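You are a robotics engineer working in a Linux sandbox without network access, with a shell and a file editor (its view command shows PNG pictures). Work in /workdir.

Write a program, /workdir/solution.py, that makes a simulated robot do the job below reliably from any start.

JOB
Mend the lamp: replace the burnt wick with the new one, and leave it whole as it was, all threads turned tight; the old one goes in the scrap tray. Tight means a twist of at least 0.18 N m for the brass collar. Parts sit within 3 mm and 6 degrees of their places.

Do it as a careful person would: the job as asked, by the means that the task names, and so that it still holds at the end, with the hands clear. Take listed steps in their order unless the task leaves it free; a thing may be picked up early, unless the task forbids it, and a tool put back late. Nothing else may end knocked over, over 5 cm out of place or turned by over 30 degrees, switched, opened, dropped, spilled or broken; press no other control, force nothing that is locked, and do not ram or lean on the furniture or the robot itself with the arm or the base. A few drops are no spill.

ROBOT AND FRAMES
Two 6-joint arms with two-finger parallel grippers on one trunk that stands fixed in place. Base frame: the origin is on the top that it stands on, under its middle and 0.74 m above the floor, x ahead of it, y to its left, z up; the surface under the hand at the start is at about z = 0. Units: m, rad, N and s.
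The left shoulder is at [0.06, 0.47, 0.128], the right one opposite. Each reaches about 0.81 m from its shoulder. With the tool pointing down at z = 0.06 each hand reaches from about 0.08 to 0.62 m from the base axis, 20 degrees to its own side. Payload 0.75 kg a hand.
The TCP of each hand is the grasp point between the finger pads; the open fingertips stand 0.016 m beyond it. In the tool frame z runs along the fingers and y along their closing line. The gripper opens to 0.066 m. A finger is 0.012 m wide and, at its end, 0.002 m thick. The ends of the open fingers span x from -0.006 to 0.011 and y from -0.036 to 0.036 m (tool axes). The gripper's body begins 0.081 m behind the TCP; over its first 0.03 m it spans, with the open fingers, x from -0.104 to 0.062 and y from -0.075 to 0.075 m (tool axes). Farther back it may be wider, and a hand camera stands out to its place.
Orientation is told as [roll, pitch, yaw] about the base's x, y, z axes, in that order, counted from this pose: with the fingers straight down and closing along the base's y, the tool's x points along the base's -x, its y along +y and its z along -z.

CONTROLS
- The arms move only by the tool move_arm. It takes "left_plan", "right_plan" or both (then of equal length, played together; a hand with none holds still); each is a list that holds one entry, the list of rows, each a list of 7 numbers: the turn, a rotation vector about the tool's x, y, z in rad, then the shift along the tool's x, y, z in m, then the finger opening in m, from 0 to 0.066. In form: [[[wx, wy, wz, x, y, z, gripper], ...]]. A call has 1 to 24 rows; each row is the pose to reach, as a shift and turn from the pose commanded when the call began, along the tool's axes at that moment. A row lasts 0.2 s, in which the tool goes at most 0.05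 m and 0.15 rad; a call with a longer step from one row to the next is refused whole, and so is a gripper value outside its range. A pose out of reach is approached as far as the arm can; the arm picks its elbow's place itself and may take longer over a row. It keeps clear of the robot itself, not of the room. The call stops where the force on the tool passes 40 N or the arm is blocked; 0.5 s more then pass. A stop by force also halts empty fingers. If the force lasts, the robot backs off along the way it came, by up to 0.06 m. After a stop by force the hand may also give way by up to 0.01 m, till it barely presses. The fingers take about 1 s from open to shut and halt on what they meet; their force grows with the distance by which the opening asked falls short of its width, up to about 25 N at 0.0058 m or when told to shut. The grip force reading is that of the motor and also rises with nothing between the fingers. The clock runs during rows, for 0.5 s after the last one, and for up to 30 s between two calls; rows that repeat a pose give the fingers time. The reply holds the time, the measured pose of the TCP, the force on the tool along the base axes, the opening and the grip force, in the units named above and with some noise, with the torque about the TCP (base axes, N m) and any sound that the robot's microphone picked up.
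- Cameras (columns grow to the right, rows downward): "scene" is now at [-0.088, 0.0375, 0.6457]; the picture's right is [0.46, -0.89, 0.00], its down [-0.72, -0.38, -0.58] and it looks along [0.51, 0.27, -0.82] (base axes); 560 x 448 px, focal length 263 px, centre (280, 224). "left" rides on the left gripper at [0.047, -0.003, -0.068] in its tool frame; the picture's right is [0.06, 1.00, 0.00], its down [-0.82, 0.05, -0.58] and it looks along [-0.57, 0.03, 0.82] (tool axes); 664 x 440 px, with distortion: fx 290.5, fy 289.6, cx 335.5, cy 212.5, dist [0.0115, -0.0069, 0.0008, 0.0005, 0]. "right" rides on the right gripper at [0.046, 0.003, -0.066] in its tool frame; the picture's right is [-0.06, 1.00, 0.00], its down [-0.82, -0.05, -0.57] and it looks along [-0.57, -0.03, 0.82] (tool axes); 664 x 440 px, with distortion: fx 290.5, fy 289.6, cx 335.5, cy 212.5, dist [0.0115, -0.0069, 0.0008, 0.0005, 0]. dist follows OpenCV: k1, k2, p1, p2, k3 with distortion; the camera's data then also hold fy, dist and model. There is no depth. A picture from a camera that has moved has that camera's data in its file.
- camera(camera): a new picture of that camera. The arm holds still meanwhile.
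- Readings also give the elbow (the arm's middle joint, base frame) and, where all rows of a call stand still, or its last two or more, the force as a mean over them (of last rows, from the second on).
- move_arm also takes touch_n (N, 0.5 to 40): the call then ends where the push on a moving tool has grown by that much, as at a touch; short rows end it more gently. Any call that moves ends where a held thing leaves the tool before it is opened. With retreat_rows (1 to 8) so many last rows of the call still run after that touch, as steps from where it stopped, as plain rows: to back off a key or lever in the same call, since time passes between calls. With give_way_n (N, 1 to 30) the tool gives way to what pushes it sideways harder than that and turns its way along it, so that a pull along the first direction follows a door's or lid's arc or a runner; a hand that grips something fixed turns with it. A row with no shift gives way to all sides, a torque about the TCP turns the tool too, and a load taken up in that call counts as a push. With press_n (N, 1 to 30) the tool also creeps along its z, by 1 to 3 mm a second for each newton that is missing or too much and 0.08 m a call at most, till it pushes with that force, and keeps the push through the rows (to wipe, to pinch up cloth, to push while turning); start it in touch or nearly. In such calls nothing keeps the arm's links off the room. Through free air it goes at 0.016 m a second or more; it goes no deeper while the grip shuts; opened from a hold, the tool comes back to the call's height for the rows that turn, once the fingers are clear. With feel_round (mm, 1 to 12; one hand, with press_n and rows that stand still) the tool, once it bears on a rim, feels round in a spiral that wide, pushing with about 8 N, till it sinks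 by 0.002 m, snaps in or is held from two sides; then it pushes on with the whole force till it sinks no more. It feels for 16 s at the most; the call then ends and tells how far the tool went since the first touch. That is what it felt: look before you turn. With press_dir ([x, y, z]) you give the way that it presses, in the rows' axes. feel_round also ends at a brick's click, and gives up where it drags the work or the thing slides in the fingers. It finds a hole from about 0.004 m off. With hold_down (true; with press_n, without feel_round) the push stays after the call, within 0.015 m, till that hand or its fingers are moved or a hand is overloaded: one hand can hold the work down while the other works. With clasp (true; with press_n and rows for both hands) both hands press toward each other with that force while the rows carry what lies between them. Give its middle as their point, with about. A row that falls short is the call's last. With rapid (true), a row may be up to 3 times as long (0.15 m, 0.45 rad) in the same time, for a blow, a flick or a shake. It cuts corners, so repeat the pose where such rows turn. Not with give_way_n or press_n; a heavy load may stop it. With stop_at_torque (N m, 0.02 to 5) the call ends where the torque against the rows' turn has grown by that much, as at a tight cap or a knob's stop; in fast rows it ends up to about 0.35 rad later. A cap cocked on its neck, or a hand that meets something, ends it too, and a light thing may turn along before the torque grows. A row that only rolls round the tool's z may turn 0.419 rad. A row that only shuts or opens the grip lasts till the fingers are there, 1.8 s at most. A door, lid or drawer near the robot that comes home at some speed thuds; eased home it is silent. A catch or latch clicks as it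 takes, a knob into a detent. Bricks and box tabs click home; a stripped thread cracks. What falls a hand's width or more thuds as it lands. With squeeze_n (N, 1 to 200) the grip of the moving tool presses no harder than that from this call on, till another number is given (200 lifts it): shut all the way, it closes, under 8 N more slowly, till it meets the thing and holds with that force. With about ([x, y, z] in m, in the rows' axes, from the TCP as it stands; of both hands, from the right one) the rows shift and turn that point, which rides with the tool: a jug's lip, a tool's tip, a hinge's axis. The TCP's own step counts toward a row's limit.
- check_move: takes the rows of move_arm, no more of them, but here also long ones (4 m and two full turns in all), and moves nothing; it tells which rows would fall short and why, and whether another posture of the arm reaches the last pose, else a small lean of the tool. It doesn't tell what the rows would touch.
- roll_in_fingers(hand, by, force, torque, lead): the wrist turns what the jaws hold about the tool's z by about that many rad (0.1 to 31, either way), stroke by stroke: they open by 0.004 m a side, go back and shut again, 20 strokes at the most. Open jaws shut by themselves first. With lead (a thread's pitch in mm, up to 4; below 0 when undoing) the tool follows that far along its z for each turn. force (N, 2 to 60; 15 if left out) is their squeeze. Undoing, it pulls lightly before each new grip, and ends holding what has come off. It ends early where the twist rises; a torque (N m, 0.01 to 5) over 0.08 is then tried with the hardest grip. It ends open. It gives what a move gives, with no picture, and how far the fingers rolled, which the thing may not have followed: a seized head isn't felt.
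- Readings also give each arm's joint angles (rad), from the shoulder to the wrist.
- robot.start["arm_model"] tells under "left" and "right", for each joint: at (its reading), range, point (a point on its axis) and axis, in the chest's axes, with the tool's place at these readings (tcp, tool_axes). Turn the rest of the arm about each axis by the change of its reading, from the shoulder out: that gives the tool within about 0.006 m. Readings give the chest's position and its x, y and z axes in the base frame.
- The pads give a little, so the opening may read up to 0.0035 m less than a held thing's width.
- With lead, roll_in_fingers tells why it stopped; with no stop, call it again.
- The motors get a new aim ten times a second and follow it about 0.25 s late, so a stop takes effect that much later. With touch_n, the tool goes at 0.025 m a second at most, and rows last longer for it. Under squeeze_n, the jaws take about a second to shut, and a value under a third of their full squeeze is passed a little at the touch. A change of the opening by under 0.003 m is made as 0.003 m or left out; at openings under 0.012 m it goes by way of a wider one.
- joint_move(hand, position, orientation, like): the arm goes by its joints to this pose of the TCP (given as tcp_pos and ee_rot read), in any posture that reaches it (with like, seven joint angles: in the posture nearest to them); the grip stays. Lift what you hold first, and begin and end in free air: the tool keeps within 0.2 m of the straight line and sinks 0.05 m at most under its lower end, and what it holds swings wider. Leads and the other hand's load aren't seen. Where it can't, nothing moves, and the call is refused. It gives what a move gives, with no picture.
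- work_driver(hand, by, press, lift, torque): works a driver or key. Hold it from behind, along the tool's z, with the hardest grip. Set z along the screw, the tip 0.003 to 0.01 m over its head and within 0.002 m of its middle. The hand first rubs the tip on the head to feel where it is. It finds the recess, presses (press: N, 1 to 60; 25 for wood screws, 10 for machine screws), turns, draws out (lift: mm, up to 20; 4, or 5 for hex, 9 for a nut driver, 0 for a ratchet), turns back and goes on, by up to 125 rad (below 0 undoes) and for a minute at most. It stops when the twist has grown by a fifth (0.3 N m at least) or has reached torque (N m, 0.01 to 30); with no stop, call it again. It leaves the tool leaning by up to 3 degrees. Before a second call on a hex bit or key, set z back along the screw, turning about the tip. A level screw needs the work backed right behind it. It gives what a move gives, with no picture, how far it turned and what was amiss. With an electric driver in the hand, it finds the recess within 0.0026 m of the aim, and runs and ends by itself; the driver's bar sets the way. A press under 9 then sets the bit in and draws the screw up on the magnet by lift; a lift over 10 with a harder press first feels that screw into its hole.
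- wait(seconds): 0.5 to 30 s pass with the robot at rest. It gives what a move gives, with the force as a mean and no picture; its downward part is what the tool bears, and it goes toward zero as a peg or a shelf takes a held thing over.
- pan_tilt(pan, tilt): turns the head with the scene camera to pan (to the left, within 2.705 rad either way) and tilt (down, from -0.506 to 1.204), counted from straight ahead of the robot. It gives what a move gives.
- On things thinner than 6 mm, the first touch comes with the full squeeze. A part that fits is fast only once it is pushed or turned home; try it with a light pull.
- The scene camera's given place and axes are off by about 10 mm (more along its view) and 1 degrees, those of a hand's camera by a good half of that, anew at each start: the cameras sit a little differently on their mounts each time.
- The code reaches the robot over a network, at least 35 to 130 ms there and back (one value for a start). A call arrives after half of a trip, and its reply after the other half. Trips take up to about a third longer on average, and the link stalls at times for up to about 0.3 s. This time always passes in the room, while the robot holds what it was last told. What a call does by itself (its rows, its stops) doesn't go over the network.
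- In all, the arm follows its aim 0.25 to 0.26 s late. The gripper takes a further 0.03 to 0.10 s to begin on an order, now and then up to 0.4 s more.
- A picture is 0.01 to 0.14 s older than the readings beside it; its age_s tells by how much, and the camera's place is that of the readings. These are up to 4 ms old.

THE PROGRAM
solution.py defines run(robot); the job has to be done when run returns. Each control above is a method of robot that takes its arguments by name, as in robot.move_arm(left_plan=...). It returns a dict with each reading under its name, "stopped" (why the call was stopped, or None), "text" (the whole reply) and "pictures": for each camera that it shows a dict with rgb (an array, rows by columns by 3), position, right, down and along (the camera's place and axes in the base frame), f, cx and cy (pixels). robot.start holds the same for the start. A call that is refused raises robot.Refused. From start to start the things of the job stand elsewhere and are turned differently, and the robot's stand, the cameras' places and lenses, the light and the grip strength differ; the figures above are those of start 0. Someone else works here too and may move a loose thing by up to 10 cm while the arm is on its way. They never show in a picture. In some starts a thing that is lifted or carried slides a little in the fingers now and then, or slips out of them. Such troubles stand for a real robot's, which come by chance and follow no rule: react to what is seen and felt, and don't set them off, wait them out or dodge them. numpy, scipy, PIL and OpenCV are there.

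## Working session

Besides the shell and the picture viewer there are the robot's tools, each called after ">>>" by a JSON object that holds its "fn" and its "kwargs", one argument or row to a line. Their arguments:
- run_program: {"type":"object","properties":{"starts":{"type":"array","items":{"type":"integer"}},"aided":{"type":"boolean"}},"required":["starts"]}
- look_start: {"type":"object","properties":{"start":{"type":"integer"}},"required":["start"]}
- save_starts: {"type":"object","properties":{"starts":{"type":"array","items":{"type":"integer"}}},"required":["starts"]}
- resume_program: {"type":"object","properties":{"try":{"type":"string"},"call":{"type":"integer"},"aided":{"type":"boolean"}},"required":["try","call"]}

Start 0 reads:
time: 0.0
left_tcp_pos: [0.2772, 0.3135, 0.3696]
left_ee_rot: [0.007, 0.011, 0.0]
left_ft_force: [0.0, -0.7, 0.1]
left_wrist_torque: [0.03, -0.04, -0.03]
left_finger_gap: 0.066
left_finger_force: 0.1
left_joint angles: [0.625, -0.187, 0.0, 1.29, 0.0, 2.053, 0.623]
left_elbow: [0.0621, 0.4679, 0.4342]
right_tcp_pos: [0.301, -0.4699, 0.3249]
right_ee_rot: [-0.002, 0.012, 0.004]
right_ft_force: [0.2, 1.2, 1.4]
right_wrist_torque: [-0.01, 0.03, -0.01]
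right_finger_gap: 0.066
right_finger_force: 0.1
right_joint angles: [0.002, -0.333, 0.0, 1.587, -0.002, 1.901, -0.003]
right_elbow: [0.018, -0.4701, 0.4308]
chest position: [0.0, 0.0, 0.1278]
chest axes: [[1.0, 0.0, 0.0], [0.0, 1.0, 0.0], [0.0, 0.0, 1.0]]
head pan, tilt: [0.48, 0.955]
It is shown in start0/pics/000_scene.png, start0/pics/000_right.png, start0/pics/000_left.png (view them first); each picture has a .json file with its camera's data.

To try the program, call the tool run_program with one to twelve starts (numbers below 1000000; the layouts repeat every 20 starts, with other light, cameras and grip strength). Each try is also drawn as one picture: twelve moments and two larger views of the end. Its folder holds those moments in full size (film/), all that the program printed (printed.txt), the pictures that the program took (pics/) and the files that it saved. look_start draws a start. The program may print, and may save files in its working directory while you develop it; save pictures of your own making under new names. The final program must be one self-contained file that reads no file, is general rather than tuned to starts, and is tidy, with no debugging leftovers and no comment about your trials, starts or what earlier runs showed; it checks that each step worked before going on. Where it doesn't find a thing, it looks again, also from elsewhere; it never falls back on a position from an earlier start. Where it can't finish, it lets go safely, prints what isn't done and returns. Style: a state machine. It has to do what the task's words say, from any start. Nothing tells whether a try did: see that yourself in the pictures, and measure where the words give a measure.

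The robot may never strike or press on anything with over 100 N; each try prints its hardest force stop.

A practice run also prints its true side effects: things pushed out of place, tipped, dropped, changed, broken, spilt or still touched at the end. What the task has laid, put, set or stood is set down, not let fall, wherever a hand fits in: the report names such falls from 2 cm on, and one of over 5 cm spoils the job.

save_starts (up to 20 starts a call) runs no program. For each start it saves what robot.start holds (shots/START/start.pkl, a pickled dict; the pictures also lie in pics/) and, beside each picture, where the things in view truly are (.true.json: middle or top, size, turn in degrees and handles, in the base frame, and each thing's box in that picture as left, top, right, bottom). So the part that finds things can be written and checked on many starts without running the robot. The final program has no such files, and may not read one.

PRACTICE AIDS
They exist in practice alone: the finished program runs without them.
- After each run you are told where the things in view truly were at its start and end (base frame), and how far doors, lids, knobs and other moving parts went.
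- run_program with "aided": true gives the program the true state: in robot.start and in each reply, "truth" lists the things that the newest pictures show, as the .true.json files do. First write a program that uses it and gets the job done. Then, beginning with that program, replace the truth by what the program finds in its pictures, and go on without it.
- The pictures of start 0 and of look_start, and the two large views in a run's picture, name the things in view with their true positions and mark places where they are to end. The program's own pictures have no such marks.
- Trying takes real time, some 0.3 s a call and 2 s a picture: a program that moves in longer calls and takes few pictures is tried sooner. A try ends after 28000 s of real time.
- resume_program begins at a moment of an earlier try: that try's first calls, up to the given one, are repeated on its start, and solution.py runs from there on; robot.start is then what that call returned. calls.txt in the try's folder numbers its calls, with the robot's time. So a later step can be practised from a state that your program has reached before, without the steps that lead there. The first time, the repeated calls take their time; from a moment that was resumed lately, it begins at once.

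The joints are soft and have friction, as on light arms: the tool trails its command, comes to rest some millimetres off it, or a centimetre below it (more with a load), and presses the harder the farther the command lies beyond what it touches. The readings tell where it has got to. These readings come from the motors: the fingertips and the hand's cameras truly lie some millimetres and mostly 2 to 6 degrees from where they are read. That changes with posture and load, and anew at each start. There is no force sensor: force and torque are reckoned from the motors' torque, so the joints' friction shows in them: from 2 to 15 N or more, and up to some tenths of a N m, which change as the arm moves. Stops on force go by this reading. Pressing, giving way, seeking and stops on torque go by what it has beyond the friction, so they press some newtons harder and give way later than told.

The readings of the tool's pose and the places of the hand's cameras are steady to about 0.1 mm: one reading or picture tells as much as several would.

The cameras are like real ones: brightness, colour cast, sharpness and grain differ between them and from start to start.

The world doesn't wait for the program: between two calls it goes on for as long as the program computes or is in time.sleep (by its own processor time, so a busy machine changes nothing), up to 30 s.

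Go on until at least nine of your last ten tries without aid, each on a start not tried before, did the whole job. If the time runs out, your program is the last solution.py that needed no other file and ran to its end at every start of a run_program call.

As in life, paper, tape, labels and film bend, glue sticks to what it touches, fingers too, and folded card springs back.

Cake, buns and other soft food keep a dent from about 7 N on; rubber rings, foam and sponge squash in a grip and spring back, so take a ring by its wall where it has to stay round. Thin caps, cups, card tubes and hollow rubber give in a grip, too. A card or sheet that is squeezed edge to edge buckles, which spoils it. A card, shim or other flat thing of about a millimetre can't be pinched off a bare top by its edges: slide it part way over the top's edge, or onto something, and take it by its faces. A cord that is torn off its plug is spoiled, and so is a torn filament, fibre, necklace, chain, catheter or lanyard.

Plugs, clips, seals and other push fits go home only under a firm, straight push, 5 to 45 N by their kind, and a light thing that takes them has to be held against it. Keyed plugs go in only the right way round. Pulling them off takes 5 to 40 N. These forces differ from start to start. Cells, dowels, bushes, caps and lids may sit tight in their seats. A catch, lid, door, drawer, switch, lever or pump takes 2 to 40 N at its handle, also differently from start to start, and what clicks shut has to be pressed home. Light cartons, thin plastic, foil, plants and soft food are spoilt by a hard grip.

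```bash
cd /workdir; ls -laR . | head -50; cat start0/pics/*.json; nproc; free -g; python3 -c "import cv2, scipy, numpy; print(cv2.__version__, scipy.__version__, numpy.__version__)"
```

```text
.:
total 16
drwxr-xr-x  4 agent agent 4096 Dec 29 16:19 .
drwxr-xr-x 22 root  root  4096 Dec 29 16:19 ..
drwxr-xr-x  2 agent agent 4096 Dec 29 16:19 pics
drwxr-xr-x  3 agent agent 4096 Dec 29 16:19 start0

./pics:
total 8
drwxr-xr-x 2 agent agent 4096 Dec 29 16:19 .
drwxr-xr-x 4 agent agent 4096 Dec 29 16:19 ..

./start0:
total 12
drwxr-xr-x 3 agent agent 4096 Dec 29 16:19 .
drwxr-xr-x 4 agent agent 4096 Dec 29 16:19 ..
drwxr-xr-x 2 agent agent 4096 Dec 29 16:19 pics

./start0/pics:
total 1128
drwxr-xr-x 2 agent agent   4096 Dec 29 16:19 .
drwxr-xr-x 3 agent agent   4096 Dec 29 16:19 ..
-rw-r--r-- 1 agent agent    276 Jan  1  1970 000_left.json
-rw-r--r-- 1 agent agent 441601 Jan  1  1970 000_left.png
-rw-r--r-- 1 agent agent    279 Jan  1  1970 000_right.json
-rw-r--r-- 1 agent agent 296622 Jan  1  1970 000_right.png
-rw-r--r-- 1 agent agent    197 Jan  1  1970 000_scene.json
-rw-r--r-- 1 agent agent 391176 Jan  1  1970 000_scene.png
{"position": [0.2315, 0.3102, 0.4387], "right": [-0.0592, 0.9982, 0.0081], "down": [0.8222, 0.0443, 0.5675], "along": [0.5661, 0.0403, -0.8233], "f": 290.5, "cx": 335.5, "cy": 212.5, "fy": 289.6, "dist": [0.0115, -0.0069, 0.0008, 0.0005, 0], "model": "radial", "age_s": 0.103}{"position": [0.2552, -0.4683, 0.3912], "right": [0.0564, 0.9984, -0.0022], "down": [0.8236, -0.0452, 0.5654], "along": [0.5644, -0.0336, -0.8248], "f": 290.5, "cx": 335.5, "cy": 212.5, "fy": 289.6, "dist": [0.0115, -0.0069, 0.0008, 0.0005, 0], "model": "radial", "age_s": 0.091}{"position": [-0.088, 0.0375, 0.6457], "right": [0.4621, -0.8868, 0.0], "down": [-0.7237, -0.3771, -0.578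], "along": [0.5126, 0.2671, -0.8161], "f": 262.8, "cx": 280.0, "cy": 224.0, "age_s": 0.108}2
               total        used        free      shared  buff/cache   available
Mem:               3           0           3           0           0           3
Swap:              0           0           0
4.12.0 1.16.1 2.3.5
```

View /workdir/start0/pics/000_scene.png

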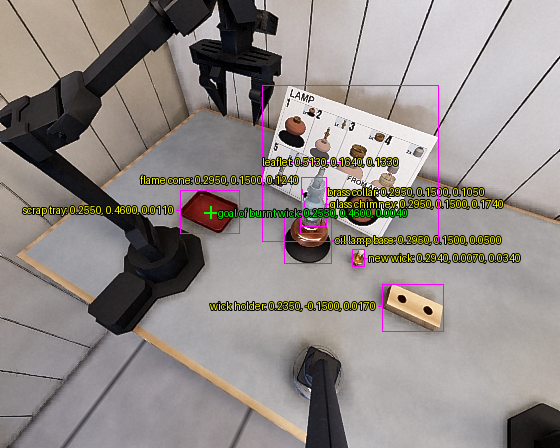

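View /workdir/start0/pics/000_right.png

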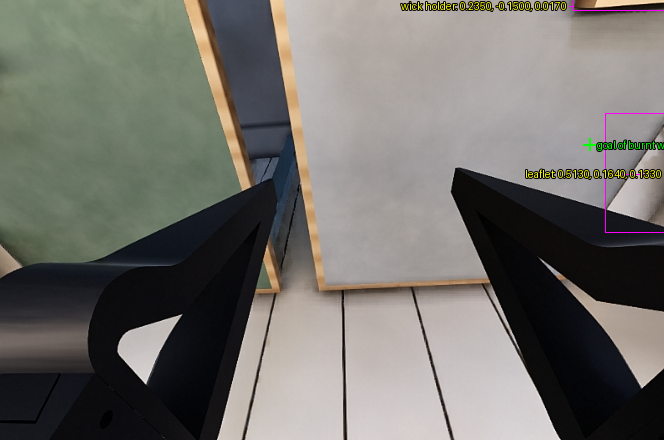

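View /workdir/start0/pics/000_left.png

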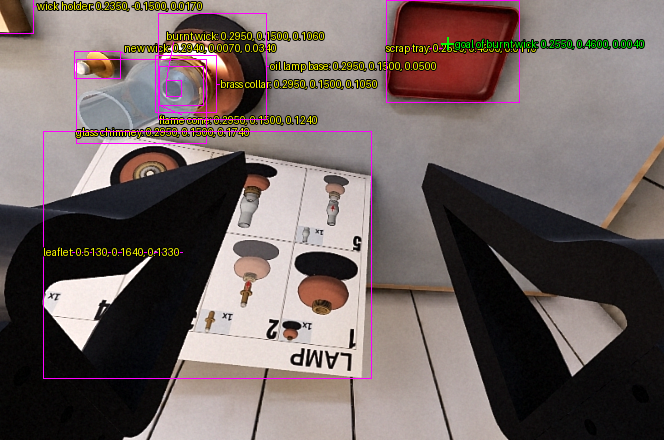

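>>> {"fn": "save_starts", "kwargs": {
  "starts": [0,1,2,3,4,5,6,7,8,9,10,11,12,13,14,15,16,17,18,19]
}}

```text
shots/0: start.pkl, pics/000_scene.true.json, pics/000_right.true.json, pics/000_left.true.json
shots/1: start.pkl, pics/000_scene.true.json, pics/000_right.true.json, pics/000_left.true.json
shots/2: start.pkl, pics/000_scene.true.json, pics/000_right.true.json, pics/000_left.true.json
shots/3: start.pkl, pics/000_scene.true.json, pics/000_right.true.json, pics/000_left.true.json
shots/4: start.pkl, pics/000_scene.true.json, pics/000_right.true.json, pics/000_left.true.json
shots/5: start.pkl, pics/000_scene.true.json, pics/000_right.true.json, pics/000_left.true.json
shots/6: start.pkl, pics/000_scene.true.json, pics/000_right.true.json, pics/000_left.true.json
shots/7: start.pkl, pics/000_scene.true.json, pics/000_right.true.json, pics/000_left.true.json
shots/8: start.pkl, pics/000_scene.true.json, pics/000_right.true.json, pics/000_left.true.json
shots/9: start.pkl, pics/000_scene.true.json, pics/000_right.true.json, pics/000_left.true.json
shots/10: start.pkl, pics/000_scene.true.json, pics/000_right.true.json, pics/000_left.true.json
shots/11: start.pkl, pics/000_scene.true.json, pics/000_right.true.json, pics/000_left.true.json
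shots/12: start.pkl, pics/000_scene.true.json, pics/000_right.true.json, pics/000_left.true.json
shots/13: start.pkl, pics/000_scene.true.json, pics/000_right.true.json, pics/000_left.true.json
shots/14: start.pkl, pics/000_scene.true.json, pics/000_right.true.json, pics/000_left.true.json
shots/15: start.pkl, pics/000_scene.true.json, pics/000_right.true.json, pics/000_left.true.json
shots/16: start.pkl, pics/000_scene.true.json, pics/000_right.true.json, pics/000_left.true.json
shots/17: start.pkl, pics/000_scene.true.json, pics/000_right.true.json, pics/000_left.true.json
shots/18: start.pkl, pics/000_scene.true.json, pics/000_right.true.json, pics/000_left.true.json
shots/19: start.pkl, pics/000_scene.true.json, pics/000_right.true.json, pics/000_left.true.json
```

```bash
cd /workdir; ls -R shots/0; cat shots/0/pics/*.true.json; python3 -c "
import pickle
s=pickle.load(open('shots/0/start.pkl','rb'))
for k,v in s.items():
    if k=='pictures':
        for c,p in v.items(): print(c,{a:(b if a!='rgb' else b.shape) for a,b in p.items()})
    else: print(k,':',v)
"
```

```text
shots/0:
pics
start.pkl

shots/0/pics:
000_left.json
000_left.png
000_left.true.json
000_right.json
000_right.png
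000_right.true.json
000_scene.json
000_scene.png
000_scene.true.json
{"time_s": 0.0, "things": [{"name": "new wick", "centre": [0.294, 0.007, 0.034], "size": [0.032, 0.032, 0.068], "yaw": -172.0, "tilt": 0, "foot_top_z": [0.0, 0.068], "box": [74, 51, 120, 78]}, {"name": "flame cone", "centre": [0.295, 0.15, 0.124], "size": [0.035, 0.035, 0.035], "yaw": -90.0, "tilt": 0, "foot_top_z": [0.107, 0.142], "box": [159, 66, 203, 105]}, {"name": "glass chimney", "centre": [0.295, 0.15, 0.174], "size": [0.058, 0.058, 0.135], "yaw": -90.0, "tilt": 0, "foot_top_z": [0.107, 0.242], "box": [76, 59, 206, 143]}, {"name": "brass collar", "centre": [0.295, 0.15, 0.105], "size": [0.056, 0.056, 0.028], "yaw": -90.0, "tilt": 0, "foot_top_z": [0.091, 0.119], "box": [155, 55, 216, 112]}, {"name": "burnt wick", "centre": [0.295, 0.15, 0.106], "size": [0.032, 0.032, 0.068], "yaw": -90.0, "tilt": 0, "foot_top_z": [0.072, 0.14], "box": [166, 80, 181, 96]}, {"name": "lamp scrap", "top": [0.255, 0.46, 0.004], "size": [0.144, 0.104], "yaw": -90.0}, {"name": "oil lamp base", "centre": [0.295, 0.15, 0.05], "size": [0.132, 0.132, 0.1], "yaw": -90.0, "tilt": 0, "foot_top_z": [0.0, 0.1], "box": [158, 13, 266, 119]}, {"name": "scrap tray", "centre": [0.255, 0.46, 0.011], "size": [0.15, 0.11, 0.022], "yaw": -90.0, "tilt": 0, "foot_top_z": [0.0, 0.022], "box": [386, 0, 519, 102]}, {"name": "leaflet", "centre": [0.513, 0.164, 0.133], "size": [0.42, 0.193, 0.265], "yaw": -97.0, "tilt": 0, "foot_top_z": [0.0, 0.265], "box": [43, 131, 371, 378]}, {"name": "wick holder", "centre": [0.235, -0.15, 0.017], "size": [0.12, 0.056, 0.034], "yaw": -90.0, "tilt": 0, "foot_top_z": [0.0, 0.034], "box": [-9, -15, 33, 33]}]}{"time_s": 0.0, "things": [{"name": "new wick", "centre": [0.294, 0.007, 0.034], "size": [0.032, 0.032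, 0.068], "yaw": -172.0, "tilt": 0, "foot_top_z": [0.0, 0.068]}, {"name": "flame cone", "centre": [0.295, 0.15, 0.124], "size": [0.035, 0.035, 0.035], "yaw": -90.0, "tilt": 0, "foot_top_z": [0.107, 0.142]}, {"name": "glass chimney", "centre": [0.295, 0.15, 0.174], "size": [0.058, 0.058, 0.135], "yaw": -90.0, "tilt": 0, "foot_top_z": [0.107, 0.242]}, {"name": "brass collar", "centre": [0.295, 0.15, 0.105], "size": [0.056, 0.056, 0.028], "yaw": -90.0, "tilt": 0, "foot_top_z": [0.091, 0.119]}, {"name": "burnt wick", "centre": [0.295, 0.15, 0.106], "size": [0.032, 0.032, 0.068], "yaw": -90.0, "tilt": 0, "foot_top_z": [0.072, 0.14]}, {"name": "lamp scrap", "top": [0.255, 0.46, 0.004], "size": [0.144, 0.104], "yaw": -90.0}, {"name": "oil lamp base", "centre": [0.295, 0.15, 0.05], "size": [0.132, 0.132, 0.1], "yaw": -90.0, "tilt": 0, "foot_top_z": [0.0, 0.1]}, {"name": "scrap tray", "centre": [0.255, 0.46, 0.011], "size": [0.15, 0.11, 0.022], "yaw": -90.0, "tilt": 0, "foot_top_z": [0.0, 0.022]}, {"name": "leaflet", "centre": [0.513, 0.164, 0.133], "size": [0.42, 0.193, 0.265], "yaw": -97.0, "tilt": 0, "foot_top_z": [0.0, 0.265], "box": [605, 113, 683, 232]}, {"name": "wick holder", "centre": [0.235, -0.15, 0.017], "size": [0.12, 0.056, 0.034], "yaw": -90.0, "tilt": 0, "foot_top_z": [0.0, 0.034], "box": [573, -17, 681, 10]}]}{"time_s": 0.0, "things": [{"name": "new wick", "centre": [0.294, 0.007, 0.034], "size": [0.032, 0.032, 0.068], "yaw": -172.0, "tilt": 0, "foot_top_z": [0.0, 0.068], "box": [352, 249, 364, 266]}, {"name": "flame cone", "centre": [0.295, 0.15, 0.124], "size": [0.035, 0.035, 0.035], "yaw": -90.0, "tilt": 0, "foot_top_z": [0.107, 0.142], "box": [305, 209, 319, 226]}, {"name": "glass chimney", "centre": [0.295, 0.15, 0.174], "size": [0.058, 0.058, 0.135], "yaw":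 -90.0, "tilt": 0, "foot_top_z": [0.107, 0.242], "box": [301, 177, 326, 226]}, {"name": "brass collar", "centre": [0.295, 0.15, 0.105], "size": [0.056, 0.056, 0.028], "yaw": -90.0, "tilt": 0, "foot_top_z": [0.091, 0.119], "box": [300, 211, 323, 233]}, {"name": "burnt wick", "centre": [0.295, 0.15, 0.106], "size": [0.032, 0.032, 0.068], "yaw": -90.0, "tilt": 0, "foot_top_z": [0.072, 0.14]}, {"name": "lamp scrap", "top": [0.255, 0.46, 0.004], "size": [0.144, 0.104], "yaw": -90.0}, {"name": "oil lamp base", "centre": [0.295, 0.15, 0.05], "size": [0.132, 0.132, 0.1], "yaw": -90.0, "tilt": 0, "foot_top_z": [0.0, 0.1], "box": [284, 216, 331, 263]}, {"name": "scrap tray", "centre": [0.255, 0.46, 0.011], "size": [0.15, 0.11, 0.022], "yaw": -90.0, "tilt": 0, "foot_top_z": [0.0, 0.022], "box": [180, 190, 239, 233]}, {"name": "leaflet", "centre": [0.513, 0.164, 0.133], "size": [0.42, 0.193, 0.265], "yaw": -97.0, "tilt": 0, "foot_top_z": [0.0, 0.265], "box": [262, 85, 438, 241]}, {"name": "wick holder", "centre": [0.235, -0.15, 0.017], "size": [0.12, 0.056, 0.034], "yaw": -90.0, "tilt": 0, "foot_top_z": [0.0, 0.034], "box": [382, 284, 443, 331]}]}stopped : None
text : time: 0.0
left_tcp_pos: [0.2772, 0.3135, 0.3696]
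left_ee_rot: [0.007, 0.011, 0.0]
left_ft_force: [0.0, -0.7, 0.1]
left_wrist_torque: [0.03, -0.04, -0.03]
left_finger_gap: 0.066
left_finger_force: 0.1
left_joint angles: [0.625, -0.187, 0.0, 1.29, 0.0, 2.053, 0.623]
left_elbow: [0.0621, 0.4679, 0.4342]
right_tcp_pos: [0.301, -0.4699, 0.3249]
right_ee_rot: [-0.002, 0.012, 0.004]
right_ft_force: [0.2, 1.2, 1.4]
right_wrist_torque: [-0.01, 0.03, -0.01]
right_finger_gap: 0.066
right_finger_force: 0.1
right_joint angles: [0.002, -0.333, 0.0, 1.587, -0.002, 1.901, -0.003]
right_elbow: [0.018, -0.4701, 0.4308]
chest position: [0.0, 0.0, 0.1278]
chest axes: [[1.0, 0.0, 0.0], [0.0, 1.0, 0.0], [0.0, 0.0, 1.0]]
head pan, tilt: [0.48, 0.955]
time : 0.0
left_tcp_pos : [0.2772, 0.3135, 0.3696]
left_ee_rot : [0.007, 0.011, 0.0]
left_ft_force : [0.0, -0.7, 0.1]
left_wrist_torque : [0.03, -0.04, -0.03]
left_finger_gap : 0.066
left_finger_force : 0.1
left_joint angles : [0.625, -0.187, 0.0, 1.29, 0.0, 2.053, 0.623]
left_elbow : [0.0621, 0.4679, 0.4342]
right_tcp_pos : [0.301, -0.4699, 0.3249]
right_ee_rot : [-0.002, 0.012, 0.004]
right_ft_force : [0.2, 1.2, 1.4]
right_wrist_torque : [-0.01, 0.03, -0.01]
right_finger_gap : 0.066
right_finger_force : 0.1
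right_joint angles : [0.002, -0.333, 0.0, 1.587, -0.002, 1.901, -0.003]
right_elbow : [0.018, -0.4701, 0.4308]
chest position : [0.0, 0.0, 0.1278]
chest axes : [[1.0, 0.0, 0.0], [0.0, 1.0, 0.0], [0.0, 0.0, 1.0]]
head pan, tilt : [0.48, 0.955]
scene {'position': array([-0.088 ,  0.0375,  0.6457]), 'right': array([ 0.4621, -0.8868,  0.    ]), 'down': array([-0.7237, -0.3771, -0.578 ]), 'along': array([ 0.5126,  0.2671, -0.8161]), 'f': 262.8, 'cx': 280.0, 'cy': 224.0, 'age_s': 0.108, 'rgb': (448, 560, 3)}
right {'position': array([ 0.2552, -0.4683,  0.3912]), 'right': array([ 0.0564,  0.9984, -0.0022]), 'down': array([ 0.8236, -0.0452,  0.5654]), 'along': array([ 0.5644, -0.0336, -0.8248]), 'f': 290.5, 'cx': 335.5, 'cy': 212.5, 'fy': 289.6, 'dist': array([ 0.0115, -0.0069,  0.0008,  0.0005,  0.    ]), 'model': 'radial', 'age_s': 0.091, 'rgb': (440, 664, 3)}
left {'position': array([0.2315, 0.3102, 0.4387]), 'right': array([-0.0592,  0.9982,  0.0081]), 'down': array([0.8222, 0.0443, 0.5675]), 'along': array([ 0.5661,  0.0403, -0.8233]), 'f': 290.5, 'cx': 335.5, 'cy': 212.5, 'fy': 289.6, 'dist': array([ 0.0115, -0.0069,  0.0008,  0.0005,  0.    ]), 'model': 'radial', 'age_s': 0.103, 'rgb': (440, 664, 3)}
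arm_model : {'left': {'at': [0.62413, -0.18727, 0.00017, 1.28945, 0.0, 2.05268, 0.62291], 'range': [[-3.05433, 3.05433], [-1.81514, 1.22173], [0.0, 0.0], [0.03491, 3.10669], [-3.05433, 3.05433], [-1.8326, 2.19911], [-3.05433, 3.05433]], 'point': [[0.06, 0.47, -0.048], [0.06, 0.47, 0.0], [0.06, 0.47, 0.0], [0.0621, 0.4685, 0.3059], [0.2069, 0.3642, 0.3962], [0.2793, 0.3121, 0.4414], [0.2782, 0.3129, 0.3366]], 'axis': [[0.0, 0.0, -1.0], [0.5844, 0.8115, 0.0], [0.0, 0.0, 0.0], [0.5844, 0.8115, 0.0], [-0.724, 0.5213, -0.4517], [0.5844, 0.8115, 0.0], [0.0107, -0.0077, 0.9999]], 'slides': [False, False, False, False, False, False, False], 'tcp': [0.2773, 0.3136, 0.2417], 'tool_axes': [[-1.0, 0.0004, 0.01], [0.0005, 1.0, 0.0077], [-0.01, 0.0077, -0.9999]]}, 'right': {'at': [0.0014, -0.33283, 0.0, 1.5865, -0.0014, 1.90101, -0.00297], 'range': [[-3.05433, 3.05433], [-1.81514, 1.22173], [0.0, 0.0], [0.03491, 3.10669], [-3.05433, 3.05433], [-1.8326, 2.19911], [-3.05433, 3.05433]], 'point': [[0.06, -0.47, -0.048], [0.06, -0.47, 0.0], [0.06, -0.47, 0.0], [0.0183, -0.4701, 0.303], [0.2083, -0.4698, 0.3654], [0.3033, -0.4697, 0.3966], [0.3019, -0.4698, 0.2919]], 'axis': [[0.0, 0.0, 1.0], [-0.0014, 1.0, 0.0], [0.0, 0.0, 0.0], [-0.0014, 1.0, 0.0], [0.9501, 0.0013, 0.3119], [-0.0009, 1.0, -0.0014], [-0.013, -0.0014, -0.9999]], 'slides': [False, False, False, False, False, False, False], 'tcp': [0.3008, -0.4699, 0.1969], 'tool_axes': [[-0.9999, -0.0031, 0.0122], [-0.0031, 1.0, -0.0013], [-0.0122, -0.0014, -0.9999]]}}
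```

```bash
cd /workdir; python3 -c "
import json,pickle
for i in range(20):
    t=json.load(open(f'shots/{i}/pics/000_scene.true.json'))['things']
    s=pickle.load(open(f'shots/{i}/start.pkl','rb'))
    print('---',i,s['left_tcp_pos'],s['right_tcp_pos'],s['head pan, tilt'],s['scene']['position'],s['scene']['f'], s['chest position'], s['arm_model']['left']['point'][1], s['arm_model']['right']['point'][1])
    for x in t:
        print('   ',x['name'],x.get('centre',x.get('top')),x['size'],x['yaw'],x.get('foot_top_z'))
"
python3 -c "
import cv2,numpy as np
ims=[cv2.imread(f'shots/{i}/pics/000_scene.png') for i in range(20)]
for k in range(0,20,6):
    sub=ims[k:k+6]
    while len(sub)<6: sub.append(np.zeros_like(ims[0]))
    cv2.imwrite(f'pics/scenes{k}.png',np.vstack([np.hstack(sub[:3]),np.hstack(sub[3:])]))
"
```

```text
Traceback (most recent call last):
  File "<string>", line 6, in <module>
    print('---',i,s['left_tcp_pos'],s['right_tcp_pos'],s['head pan, tilt'],s['scene']['position'],s['scene']['f'], s['chest position'], s['arm_model']['left']['point'][1], s['arm_model']['right']['point'][1])
                                                                           ~^^^^^^^^^
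KeyError: 'scene'
```

```bash
cd /workdir; python3 -c "
import json,pickle
for i in range(20):
    t=json.load(open(f'shots/{i}/pics/000_scene.true.json'))['things']
    s=pickle.load(open(f'shots/{i}/start.pkl','rb'))
    p=s['pictures']
    print('---',i,s['left_tcp_pos'],s['right_tcp_pos'],s['head pan, tilt'],p['scene']['position'],p['scene']['f'], s['chest position'], s['arm_model']['left']['point'][1], s['arm_model']['right']['point'][1])
    for x in t:
        if i<4 or x['name'] in ('new wick','oil lamp base','scrap tray','wick holder','leaflet'):
            print('   ',x['name'],x.get('centre',x.get('top')),x['size'],x['yaw'],x.get('foot_top_z'))
"

```

```text
--- 0 [0.2772, 0.3135, 0.3696] [0.301, -0.4699, 0.3249] [0.48, 0.955] [-0.088   0.0375  0.6457] 262.8 [0.0, 0.0, 0.1278] [0.06, 0.47, 0.0] [0.06, -0.47, 0.0]
    new wick [0.294, 0.007, 0.034] [0.032, 0.032, 0.068] -172.0 [0.0, 0.068]
    flame cone [0.295, 0.15, 0.124] [0.035, 0.035, 0.035] -90.0 [0.107, 0.142]
    glass chimney [0.295, 0.15, 0.174] [0.058, 0.058, 0.135] -90.0 [0.107, 0.242]
    brass collar [0.295, 0.15, 0.105] [0.056, 0.056, 0.028] -90.0 [0.091, 0.119]
    burnt wick [0.295, 0.15, 0.106] [0.032, 0.032, 0.068] -90.0 [0.072, 0.14]
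    lamp scrap [0.255, 0.46, 0.004] [0.144, 0.104] -90.0 None
    oil lamp base [0.295, 0.15, 0.05] [0.132, 0.132, 0.1] -90.0 [0.0, 0.1]
    scrap tray [0.255, 0.46, 0.011] [0.15, 0.11, 0.022] -90.0 [0.0, 0.022]
    leaflet [0.513, 0.164, 0.133] [0.42, 0.193, 0.265] -97.0 [0.0, 0.265]
    wick holder [0.235, -0.15, 0.017] [0.12, 0.056, 0.034] -90.0 [0.0, 0.034]
--- 1 [0.3003, 0.1871, 0.3036] [0.3007, -0.4703, 0.3252] [0.29, 1.051] [-0.0892  0.0211  0.6382] 281.4 [0.0001, -0.0002, 0.1278] [0.06, 0.47, 0.0] [0.06, -0.47, 0.0]
    new wick [0.178, -0.118, 0.034] [0.032, 0.032, 0.068] -92.0 [0.0, 0.068]
    flame cone [0.295, 0.05, 0.124] [0.035, 0.035, 0.035] -90.0 [0.107, 0.142]
    glass chimney [0.295, 0.05, 0.174] [0.058, 0.058, 0.135] -90.0 [0.107, 0.242]
    brass collar [0.295, 0.05, 0.105] [0.056, 0.056, 0.028] -90.0 [0.091, 0.119]
    burnt wick [0.295, 0.05, 0.106] [0.032, 0.032, 0.068] -90.0 [0.072, 0.14]
    lamp scrap [0.255, 0.36, 0.004] [0.144, 0.104] -90.0 None
    oil lamp base [0.295, 0.05, 0.05] [0.132, 0.132, 0.1] -90.0 [0.0, 0.1]
    leaflet [0.56, 0.157, 0.133] [0.42, 0.193, 0.265] -104.0 [0.0, 0.265]
    scrap tray [0.255, 0.36, 0.011] [0.15, 0.11, 0.022] -90.0 [0.0, 0.022]
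    wick holder [0.235, -0.25, 0.017] [0.12, 0.056, 0.034] -90.0 [0.0, 0.034]
--- 2 [0.256, 0.3768, 0.3318] [0.3008, -0.4695, 0.325] [0.644, 0.881] [-0.0911  0.0518  0.6518] 244.6 [-0.0, -0.0002, 0.128] [0.06, 0.47, 0.0] [0.06, -0.47, 0.0]
    new wick [0.208, 0.009, 0.034] [0.032, 0.032, 0.068] 133.0 [0.0, 0.068]
    flame cone [0.295, 0.15, 0.124] [0.035, 0.035, 0.035] -90.0 [0.107, 0.142]
    glass chimney [0.295, 0.15, 0.174] [0.058, 0.058, 0.135] -90.0 [0.107, 0.242]
    brass collar [0.295, 0.15, 0.105] [0.056, 0.056, 0.028] -90.0 [0.091, 0.119]
    burnt wick [0.295, 0.15, 0.106] [0.032, 0.032, 0.068] -90.0 [0.072, 0.14]
    lamp scrap [0.255, 0.46, 0.004] [0.144, 0.104] -90.0 None
    scrap tray [0.255, 0.46, 0.011] [0.15, 0.11, 0.022] -90.0 [0.0, 0.022]
    oil lamp base [0.295, 0.15, 0.05] [0.132, 0.132, 0.1] -90.0 [0.0, 0.1]
    leaflet [0.559, 0.186, 0.133] [0.42, 0.193, 0.265] -91.0 [0.0, 0.265]
--- 3 [0.2841, 0.4416, 0.3764] [0.3009, -0.4699, 0.325] [0.583, 0.876] [-0.0877  0.0476  0.6523] 222.4 [0.0001, 0.0, 0.1279] [0.06, 0.47, 0.0] [0.06, -0.47, 0.0]
    new wick [0.325, -0.057, 0.034] [0.032, 0.032, 0.068] -55.0 [0.0, 0.068]
    flame cone [0.295, 0.15, 0.124] [0.035, 0.035, 0.035] -90.0 [0.107, 0.142]
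    glass chimney [0.295, 0.15, 0.174] [0.058, 0.058, 0.135] -90.0 [0.107, 0.242]
    brass collar [0.295, 0.15, 0.105] [0.056, 0.056, 0.028] -90.0 [0.091, 0.119]
    burnt wick [0.295, 0.15, 0.106] [0.032, 0.032, 0.068] -90.0 [0.072, 0.14]
    lamp scrap [0.255, 0.46, 0.004] [0.144, 0.104] -90.0 None
    scrap tray [0.255, 0.46, 0.011] [0.15, 0.11, 0.022] -90.0 [0.0, 0.022]
    leaflet [0.504, 0.262, 0.133] [0.42, 0.193, 0.265] -94.0 [0.0, 0.265]
    oil lamp base [0.295, 0.15, 0.05] [0.132, 0.132, 0.1] -90.0 [0.0, 0.1]
    wick holder [0.235, -0.15, 0.017] [0.12, 0.056, 0.034] -90.0 [0.0, 0.034]
--- 4 [0.2876, 0.206, 0.3038] [0.2852, -0.0523, 0.303] [0.562, 1.127] [-0.1024  0.0362  0.6322] 226.7 [0.0, -0.0, 0.128] [0.06, 0.47, 0.0] [0.06, -0.47, 0.0]
    new wick [0.049, -0.126, 0.034] [0.032, 0.032, 0.068] 144.0 [0.0, 0.068]
    oil lamp base [0.295, 0.05, 0.05] [0.132, 0.132, 0.1] -90.0 [0.0, 0.1]
    scrap tray [0.255, 0.36, 0.011] [0.15, 0.11, 0.022] -90.0 [0.0, 0.022]
    wick holder [0.235, -0.25, 0.017] [0.12, 0.056, 0.034] -90.0 [0.0, 0.034]
    leaflet [0.583, 0.171, 0.133] [0.42, 0.193, 0.265] -88.0 [0.0, 0.265]
--- 5 [0.2969, 0.2954, 0.3278] [0.3007, -0.4699, 0.3247] [0.49, 1.152] [-0.1022  0.0309  0.6311] 214.6 [-0.0001, 0.0002, 0.128] [0.06, 0.47, 0.0] [0.06, -0.47, 0.0]
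    new wick [0.14, -0.133, 0.034] [0.032, 0.032, 0.068] -9.0 [0.0, 0.068]
    scrap tray [0.255, 0.41, 0.011] [0.15, 0.11, 0.022] -90.0 [0.0, 0.022]
    oil lamp base [0.295, 0.1, 0.05] [0.132, 0.132, 0.1] -90.0 [0.0, 0.1]
    leaflet [0.517, 0.161, 0.133] [0.42, 0.193, 0.265] -98.0 [0.0, 0.265]
    wick holder [0.235, -0.2, 0.017] [0.12, 0.056, 0.034] -90.0 [0.0, 0.034]
--- 6 [0.2919, 0.2, 0.3044] [0.3011, -0.4702, 0.3253] [0.279, 1.176] [-0.0989  0.0175  0.6297] 215.1 [0.0001, -0.0, 0.1278] [0.06, 0.47, 0.0] [0.06, -0.47, 0.0]
    new wick [0.108, -0.109, 0.034] [0.032, 0.032, 0.068] 54.0 [0.0, 0.068]
    leaflet [0.492, 0.179, 0.133] [0.42, 0.193, 0.265] -87.0 [0.0, 0.265]
    oil lamp base [0.295, 0.05, 0.05] [0.132, 0.132, 0.1] -90.0 [0.0, 0.1]
    scrap tray [0.255, 0.36, 0.011] [0.15, 0.11, 0.022] -90.0 [0.0, 0.022]
    wick holder [0.235, -0.25, 0.017] [0.12, 0.056, 0.034] -90.0 [0.0, 0.034]
--- 7 [0.2882, 0.3035, 0.3048] [0.3007, -0.4699, 0.3251] [0.541, 0.915] [-0.088   0.0432  0.649 ] 251.6 [0.0002, 0.0001, 0.1278] [0.06, 0.47, 0.0] [0.06, -0.47, 0.0]
    new wick [0.263, 0.016, 0.034] [0.032, 0.032, 0.068] -14.0 [0.0, 0.068]
    oil lamp base [0.295, 0.15, 0.05] [0.132, 0.132, 0.1] -90.0 [0.0, 0.1]
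    scrap tray [0.255, 0.46, 0.011] [0.15, 0.11, 0.022] -90.0 [0.0, 0.022]
    leaflet [0.598, 0.167, 0.133] [0.42, 0.193, 0.265] -91.0 [0.0, 0.265]
    wick holder [0.235, -0.15, 0.017] [0.12, 0.056, 0.034] -90.0 [0.0, 0.034]
--- 8 [0.3153, 0.2754, 0.3046] [0.301, -0.4701, 0.3252] [0.152, 0.976] [-0.0814  0.0121  0.644 ] 281.5 [0.0001, 0.0, 0.1282] [0.06, 0.47, 0.0] [0.06, -0.47, 0.0]
    new wick [0.237, -0.131, 0.034] [0.032, 0.032, 0.068] 116.0 [0.0, 0.068]
    scrap tray [0.255, 0.36, 0.011] [0.15, 0.11, 0.022] -90.0 [0.0, 0.022]
    leaflet [0.554, 0.176, 0.133] [0.42, 0.193, 0.265] -85.0 [0.0, 0.265]
    oil lamp base [0.295, 0.05, 0.05] [0.132, 0.132, 0.1] -90.0 [0.0, 0.1]
    wick holder [0.235, -0.25, 0.017] [0.12, 0.056, 0.034] -90.0 [0.0, 0.034]
--- 9 [0.2528, 0.334, 0.3661] [0.3001, -0.4699, 0.3248] [0.552, 0.902] [-0.0879  0.0444  0.65  ] 287.1 [-0.0001, -0.0001, 0.1282] [0.06, 0.47, 0.0] [0.06, -0.47, 0.0]
    new wick [0.338, -0.013, 0.034] [0.032, 0.032, 0.068] 135.0 [0.0, 0.068]
    oil lamp base [0.295, 0.15, 0.05] [0.132, 0.132, 0.1] -90.0 [0.0, 0.1]
    scrap tray [0.255, 0.46, 0.011] [0.15, 0.11, 0.022] -90.0 [0.0, 0.022]
    leaflet [0.53, 0.154, 0.133] [0.42, 0.193, 0.265] -94.0 [0.0, 0.265]
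--- 10 [0.2702, 0.3196, 0.3361] [0.3004, -0.4704, 0.325] [0.534, 0.873] [-0.0854  0.0442  0.6526] 271.3 [0.0001, 0.0, 0.1279] [0.06, 0.47, 0.0] [0.06, -0.47, 0.0]
    new wick [0.263, -0.082, 0.034] [0.032, 0.032, 0.068] -28.0 [0.0, 0.068]
    scrap tray [0.255, 0.41, 0.011] [0.15, 0.11, 0.022] -90.0 [0.0, 0.022]
    oil lamp base [0.295, 0.1, 0.05] [0.132, 0.132, 0.1] -90.0 [0.0, 0.1]
    leaflet [0.583, 0.224, 0.133] [0.42, 0.193, 0.265] -97.0 [0.0, 0.265]
    wick holder [0.235, -0.2, 0.017] [0.12, 0.056, 0.034] -90.0 [0.0, 0.034]
--- 11 [0.2743, 0.4278, 0.3052] [0.3008, -0.4707, 0.325] [0.525, 1.038] [-0.0952  0.0376  0.6391] 274.6 [0.0001, -0.0, 0.1281] [0.06, 0.47, 0.0] [0.06, -0.47, 0.0]
    new wick [0.087, -0.101, 0.034] [0.032, 0.032, 0.068] -23.0 [0.0, 0.068]
    scrap tray [0.255, 0.46, 0.011] [0.15, 0.11, 0.022] -90.0 [0.0, 0.022]
    oil lamp base [0.295, 0.15, 0.05] [0.132, 0.132, 0.1] -90.0 [0.0, 0.1]
    leaflet [0.507, 0.194, 0.133] [0.42, 0.193, 0.265] -93.0 [0.0, 0.265]
    wick holder [0.235, -0.15, 0.017] [0.12, 0.056, 0.034] -90.0 [0.0, 0.034]
--- 12 [0.3255, 0.4129, 0.305] [0.3007, -0.4698, 0.3249] [0.569, 1.045] [-0.0973  0.04    0.6387] 234.4 [-0.0001, -0.0001, 0.128] [0.06, 0.47, 0.0] [0.06, -0.47, 0.0]
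    new wick [0.272, -0.01, 0.034] [0.032, 0.032, 0.068] -175.0 [0.0, 0.068]
    scrap tray [0.255, 0.46, 0.011] [0.15, 0.11, 0.022] -90.0 [0.0, 0.022]
    oil lamp base [0.295, 0.15, 0.05] [0.132, 0.132, 0.1] -90.0 [0.0, 0.1]
    leaflet [0.553, 0.175, 0.133] [0.42, 0.193, 0.265] -93.0 [0.0, 0.265]
    wick holder [0.235, -0.15, 0.017] [0.12, 0.056, 0.034] -90.0 [0.0, 0.034]
--- 13 [0.2527, 0.3341, 0.3666] [0.3009, -0.47, 0.3251] [0.485, 0.866] [-0.083   0.0406  0.6531] 219.4 [-0.0, -0.0, 0.128] [0.06, 0.47, 0.0] [0.06, -0.47, 0.0]
    new wick [0.226, -0.041, 0.034] [0.032, 0.032, 0.068] -169.0 [0.0, 0.068]
    oil lamp base [0.295, 0.15, 0.05] [0.132, 0.132, 0.1] -90.0 [0.0, 0.1]
    scrap tray [0.255, 0.46, 0.011] [0.15, 0.11, 0.022] -90.0 [0.0, 0.022]
    leaflet [0.555, 0.176, 0.133] [0.42, 0.193, 0.265] -84.0 [0.0, 0.265]
    wick holder [0.235, -0.15, 0.017] [0.12, 0.056, 0.034] -90.0 [0.0, 0.034]
--- 14 [0.2513, 0.3348, 0.374] [0.3008, -0.4707, 0.3249] [0.33, 0.941] [-0.0824  0.0266  0.6467] 247.6 [-0.0002, -0.0001, 0.1281] [0.06, 0.47, 0.0] [0.06, -0.47, 0.0]
    new wick [0.326, -0.093, 0.034] [0.032, 0.032, 0.068] 10.0 [0.0, 0.068]
    oil lamp base [0.295, 0.15, 0.05] [0.132, 0.132, 0.1] -90.0 [0.0, 0.1]
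    scrap tray [0.255, 0.46, 0.011] [0.15, 0.11, 0.022] -90.0 [0.0, 0.022]
    wick holder [0.235, -0.15, 0.017] [0.12, 0.056, 0.034] -90.0 [0.0, 0.034]
--- 15 [0.2781, 0.2193, 0.304] [0.3008, -0.4699, 0.3248] [0.44, 1.019] [-0.0909  0.0324  0.6406] 224.4 [-0.0, -0.0001, 0.1279] [0.06, 0.47, 0.0] [0.06, -0.47, 0.0]
    new wick [0.151, -0.008, 0.034] [0.032, 0.032, 0.068] -63.0 [0.0, 0.068]
    oil lamp base [0.295, 0.05, 0.05] [0.132, 0.132, 0.1] -90.0 [0.0, 0.1]
    leaflet [0.517, 0.181, 0.133] [0.42, 0.193, 0.265] -100.0 [0.0, 0.265]
    scrap tray [0.255, 0.36, 0.011] [0.15, 0.11, 0.022] -90.0 [0.0, 0.022]
    wick holder [0.235, -0.25, 0.017] [0.12, 0.056, 0.034] -90.0 [0.0, 0.034]
--- 16 [0.3603, 0.4788, 0.3045] [0.3006, -0.4706, 0.3253] [0.611, 1.04] [-0.0988  0.0429  0.639 ] 263.1 [-0.0002, -0.0001, 0.1281] [0.06, 0.47, 0.0] [0.06, -0.47, 0.0]
    new wick [0.189, -0.011, 0.034] [0.032, 0.032, 0.068] 133.0 [0.0, 0.068]
    scrap tray [0.255, 0.46, 0.011] [0.15, 0.11, 0.022] -90.0 [0.0, 0.022]
    leaflet [0.526, 0.19, 0.133] [0.42, 0.193, 0.265] -98.0 [0.0, 0.265]
    oil lamp base [0.295, 0.15, 0.05] [0.132, 0.132, 0.1] -90.0 [0.0, 0.1]
    wick holder [0.235, -0.15, 0.017] [0.12, 0.056, 0.034] -90.0 [0.0, 0.034]
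--- 17 [0.2869, 0.3051, 0.3357] [0.3006, -0.4701, 0.3253] [0.365, 1.066] [-0.0921  0.0259  0.637 ] 224.2 [0.0001, -0.0001, 0.1278] [0.06, 0.47, 0.0] [0.06, -0.47, 0.0]
    new wick [0.092, -0.024, 0.034] [0.032, 0.032, 0.068] 27.0 [0.0, 0.068]
    oil lamp base [0.295, 0.15, 0.05] [0.132, 0.132, 0.1] -90.0 [0.0, 0.1]
    scrap tray [0.255, 0.46, 0.011] [0.15, 0.11, 0.022] -90.0 [0.0, 0.022]
    leaflet [0.563, 0.211, 0.133] [0.42, 0.193, 0.265] -96.0 [0.0, 0.265]
    wick holder [0.235, -0.15, 0.017] [0.12, 0.056, 0.034] -90.0 [0.0, 0.034]
--- 18 [0.3477, 0.3716, 0.3045] [0.3005, -0.4701, 0.3251] [0.511, 1.077] [-0.0973  0.0352  0.6363] 287.0 [-0.0002, -0.0001, 0.128] [0.06, 0.47, 0.0] [0.06, -0.47, 0.0]
    new wick [0.183, -0.013, 0.034] [0.032, 0.032, 0.068] 135.0 [0.0, 0.068]
    scrap tray [0.255, 0.46, 0.011] [0.15, 0.11, 0.022] -90.0 [0.0, 0.022]
    oil lamp base [0.295, 0.15, 0.05] [0.132, 0.132, 0.1] -90.0 [0.0, 0.1]
    leaflet [0.538, 0.165, 0.133] [0.42, 0.193, 0.265] -104.0 [0.0, 0.265]
    wick holder [0.235, -0.15, 0.017] [0.12, 0.056, 0.034] -90.0 [0.0, 0.034]
--- 19 [0.2723, 0.2266, 0.3295] [0.2831, -0.0576, 0.303] [0.222, 0.935] [-0.0795  0.0182  0.6472] 276.1 [-0.0001, -0.0001, 0.128] [0.06, 0.47, 0.0] [0.06, -0.47, 0.0]
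    new wick [0.315, -0.063, 0.034] [0.032, 0.032, 0.068] 20.0 [0.0, 0.068]
    oil lamp base [0.295, 0.05, 0.05] [0.132, 0.132, 0.1] -90.0 [0.0, 0.1]
    wick holder [0.235, -0.25, 0.017] [0.12, 0.056, 0.034] -90.0 [0.0, 0.034]
    scrap tray [0.255, 0.36, 0.011] [0.15, 0.11, 0.022] -90.0 [0.0, 0.022]
    leaflet [0.518, 0.172, 0.133] [0.42, 0.193, 0.265] -83.0 [0.0, 0.265]
```

View /workdir/pics/scenes0.png

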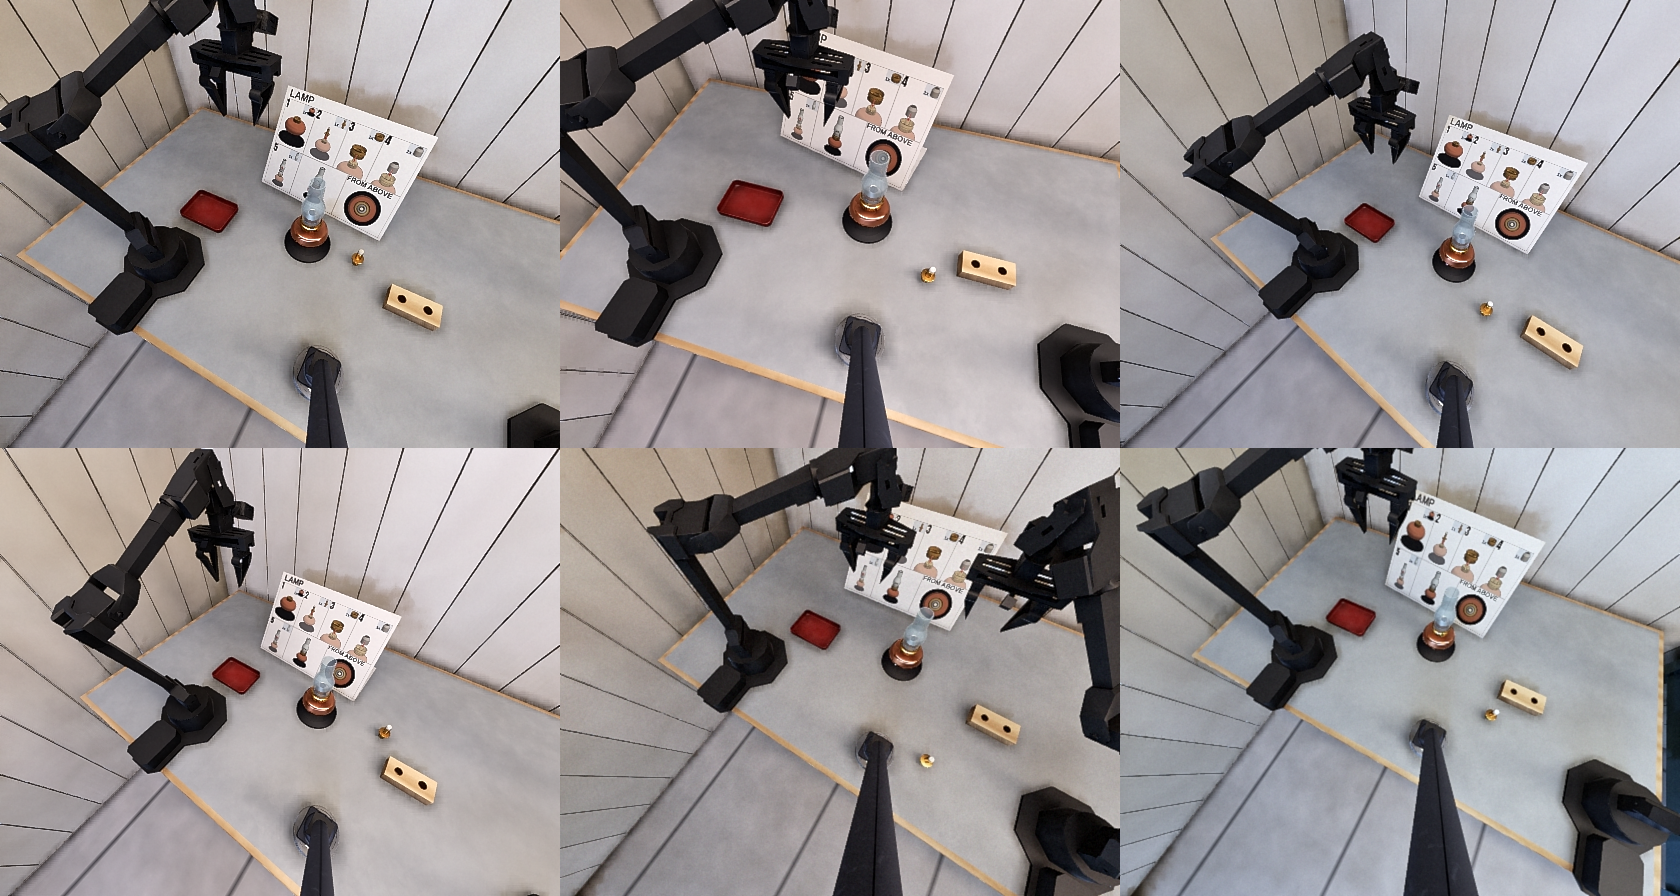

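```bash
cd /workdir; python3 -c "
import cv2,numpy as np
ids=[1,4,6,8,15,19]
sub=[cv2.imread(f'shots/{i}/pics/000_left.png') for i in ids]
cv2.imwrite(f'pics/lefts.png',np.vstack([np.hstack(sub[:3]),np.hstack(sub[3:])]))
im=cv2.imread('shots/1/pics/000_scene.png')[20:300,200:480]
cv2.imwrite('pics/z.png',cv2.resize(im,None,fx=4,fy=4,interpolation=cv2.INTER_CUBIC))
"
```

```text
(no output)
```

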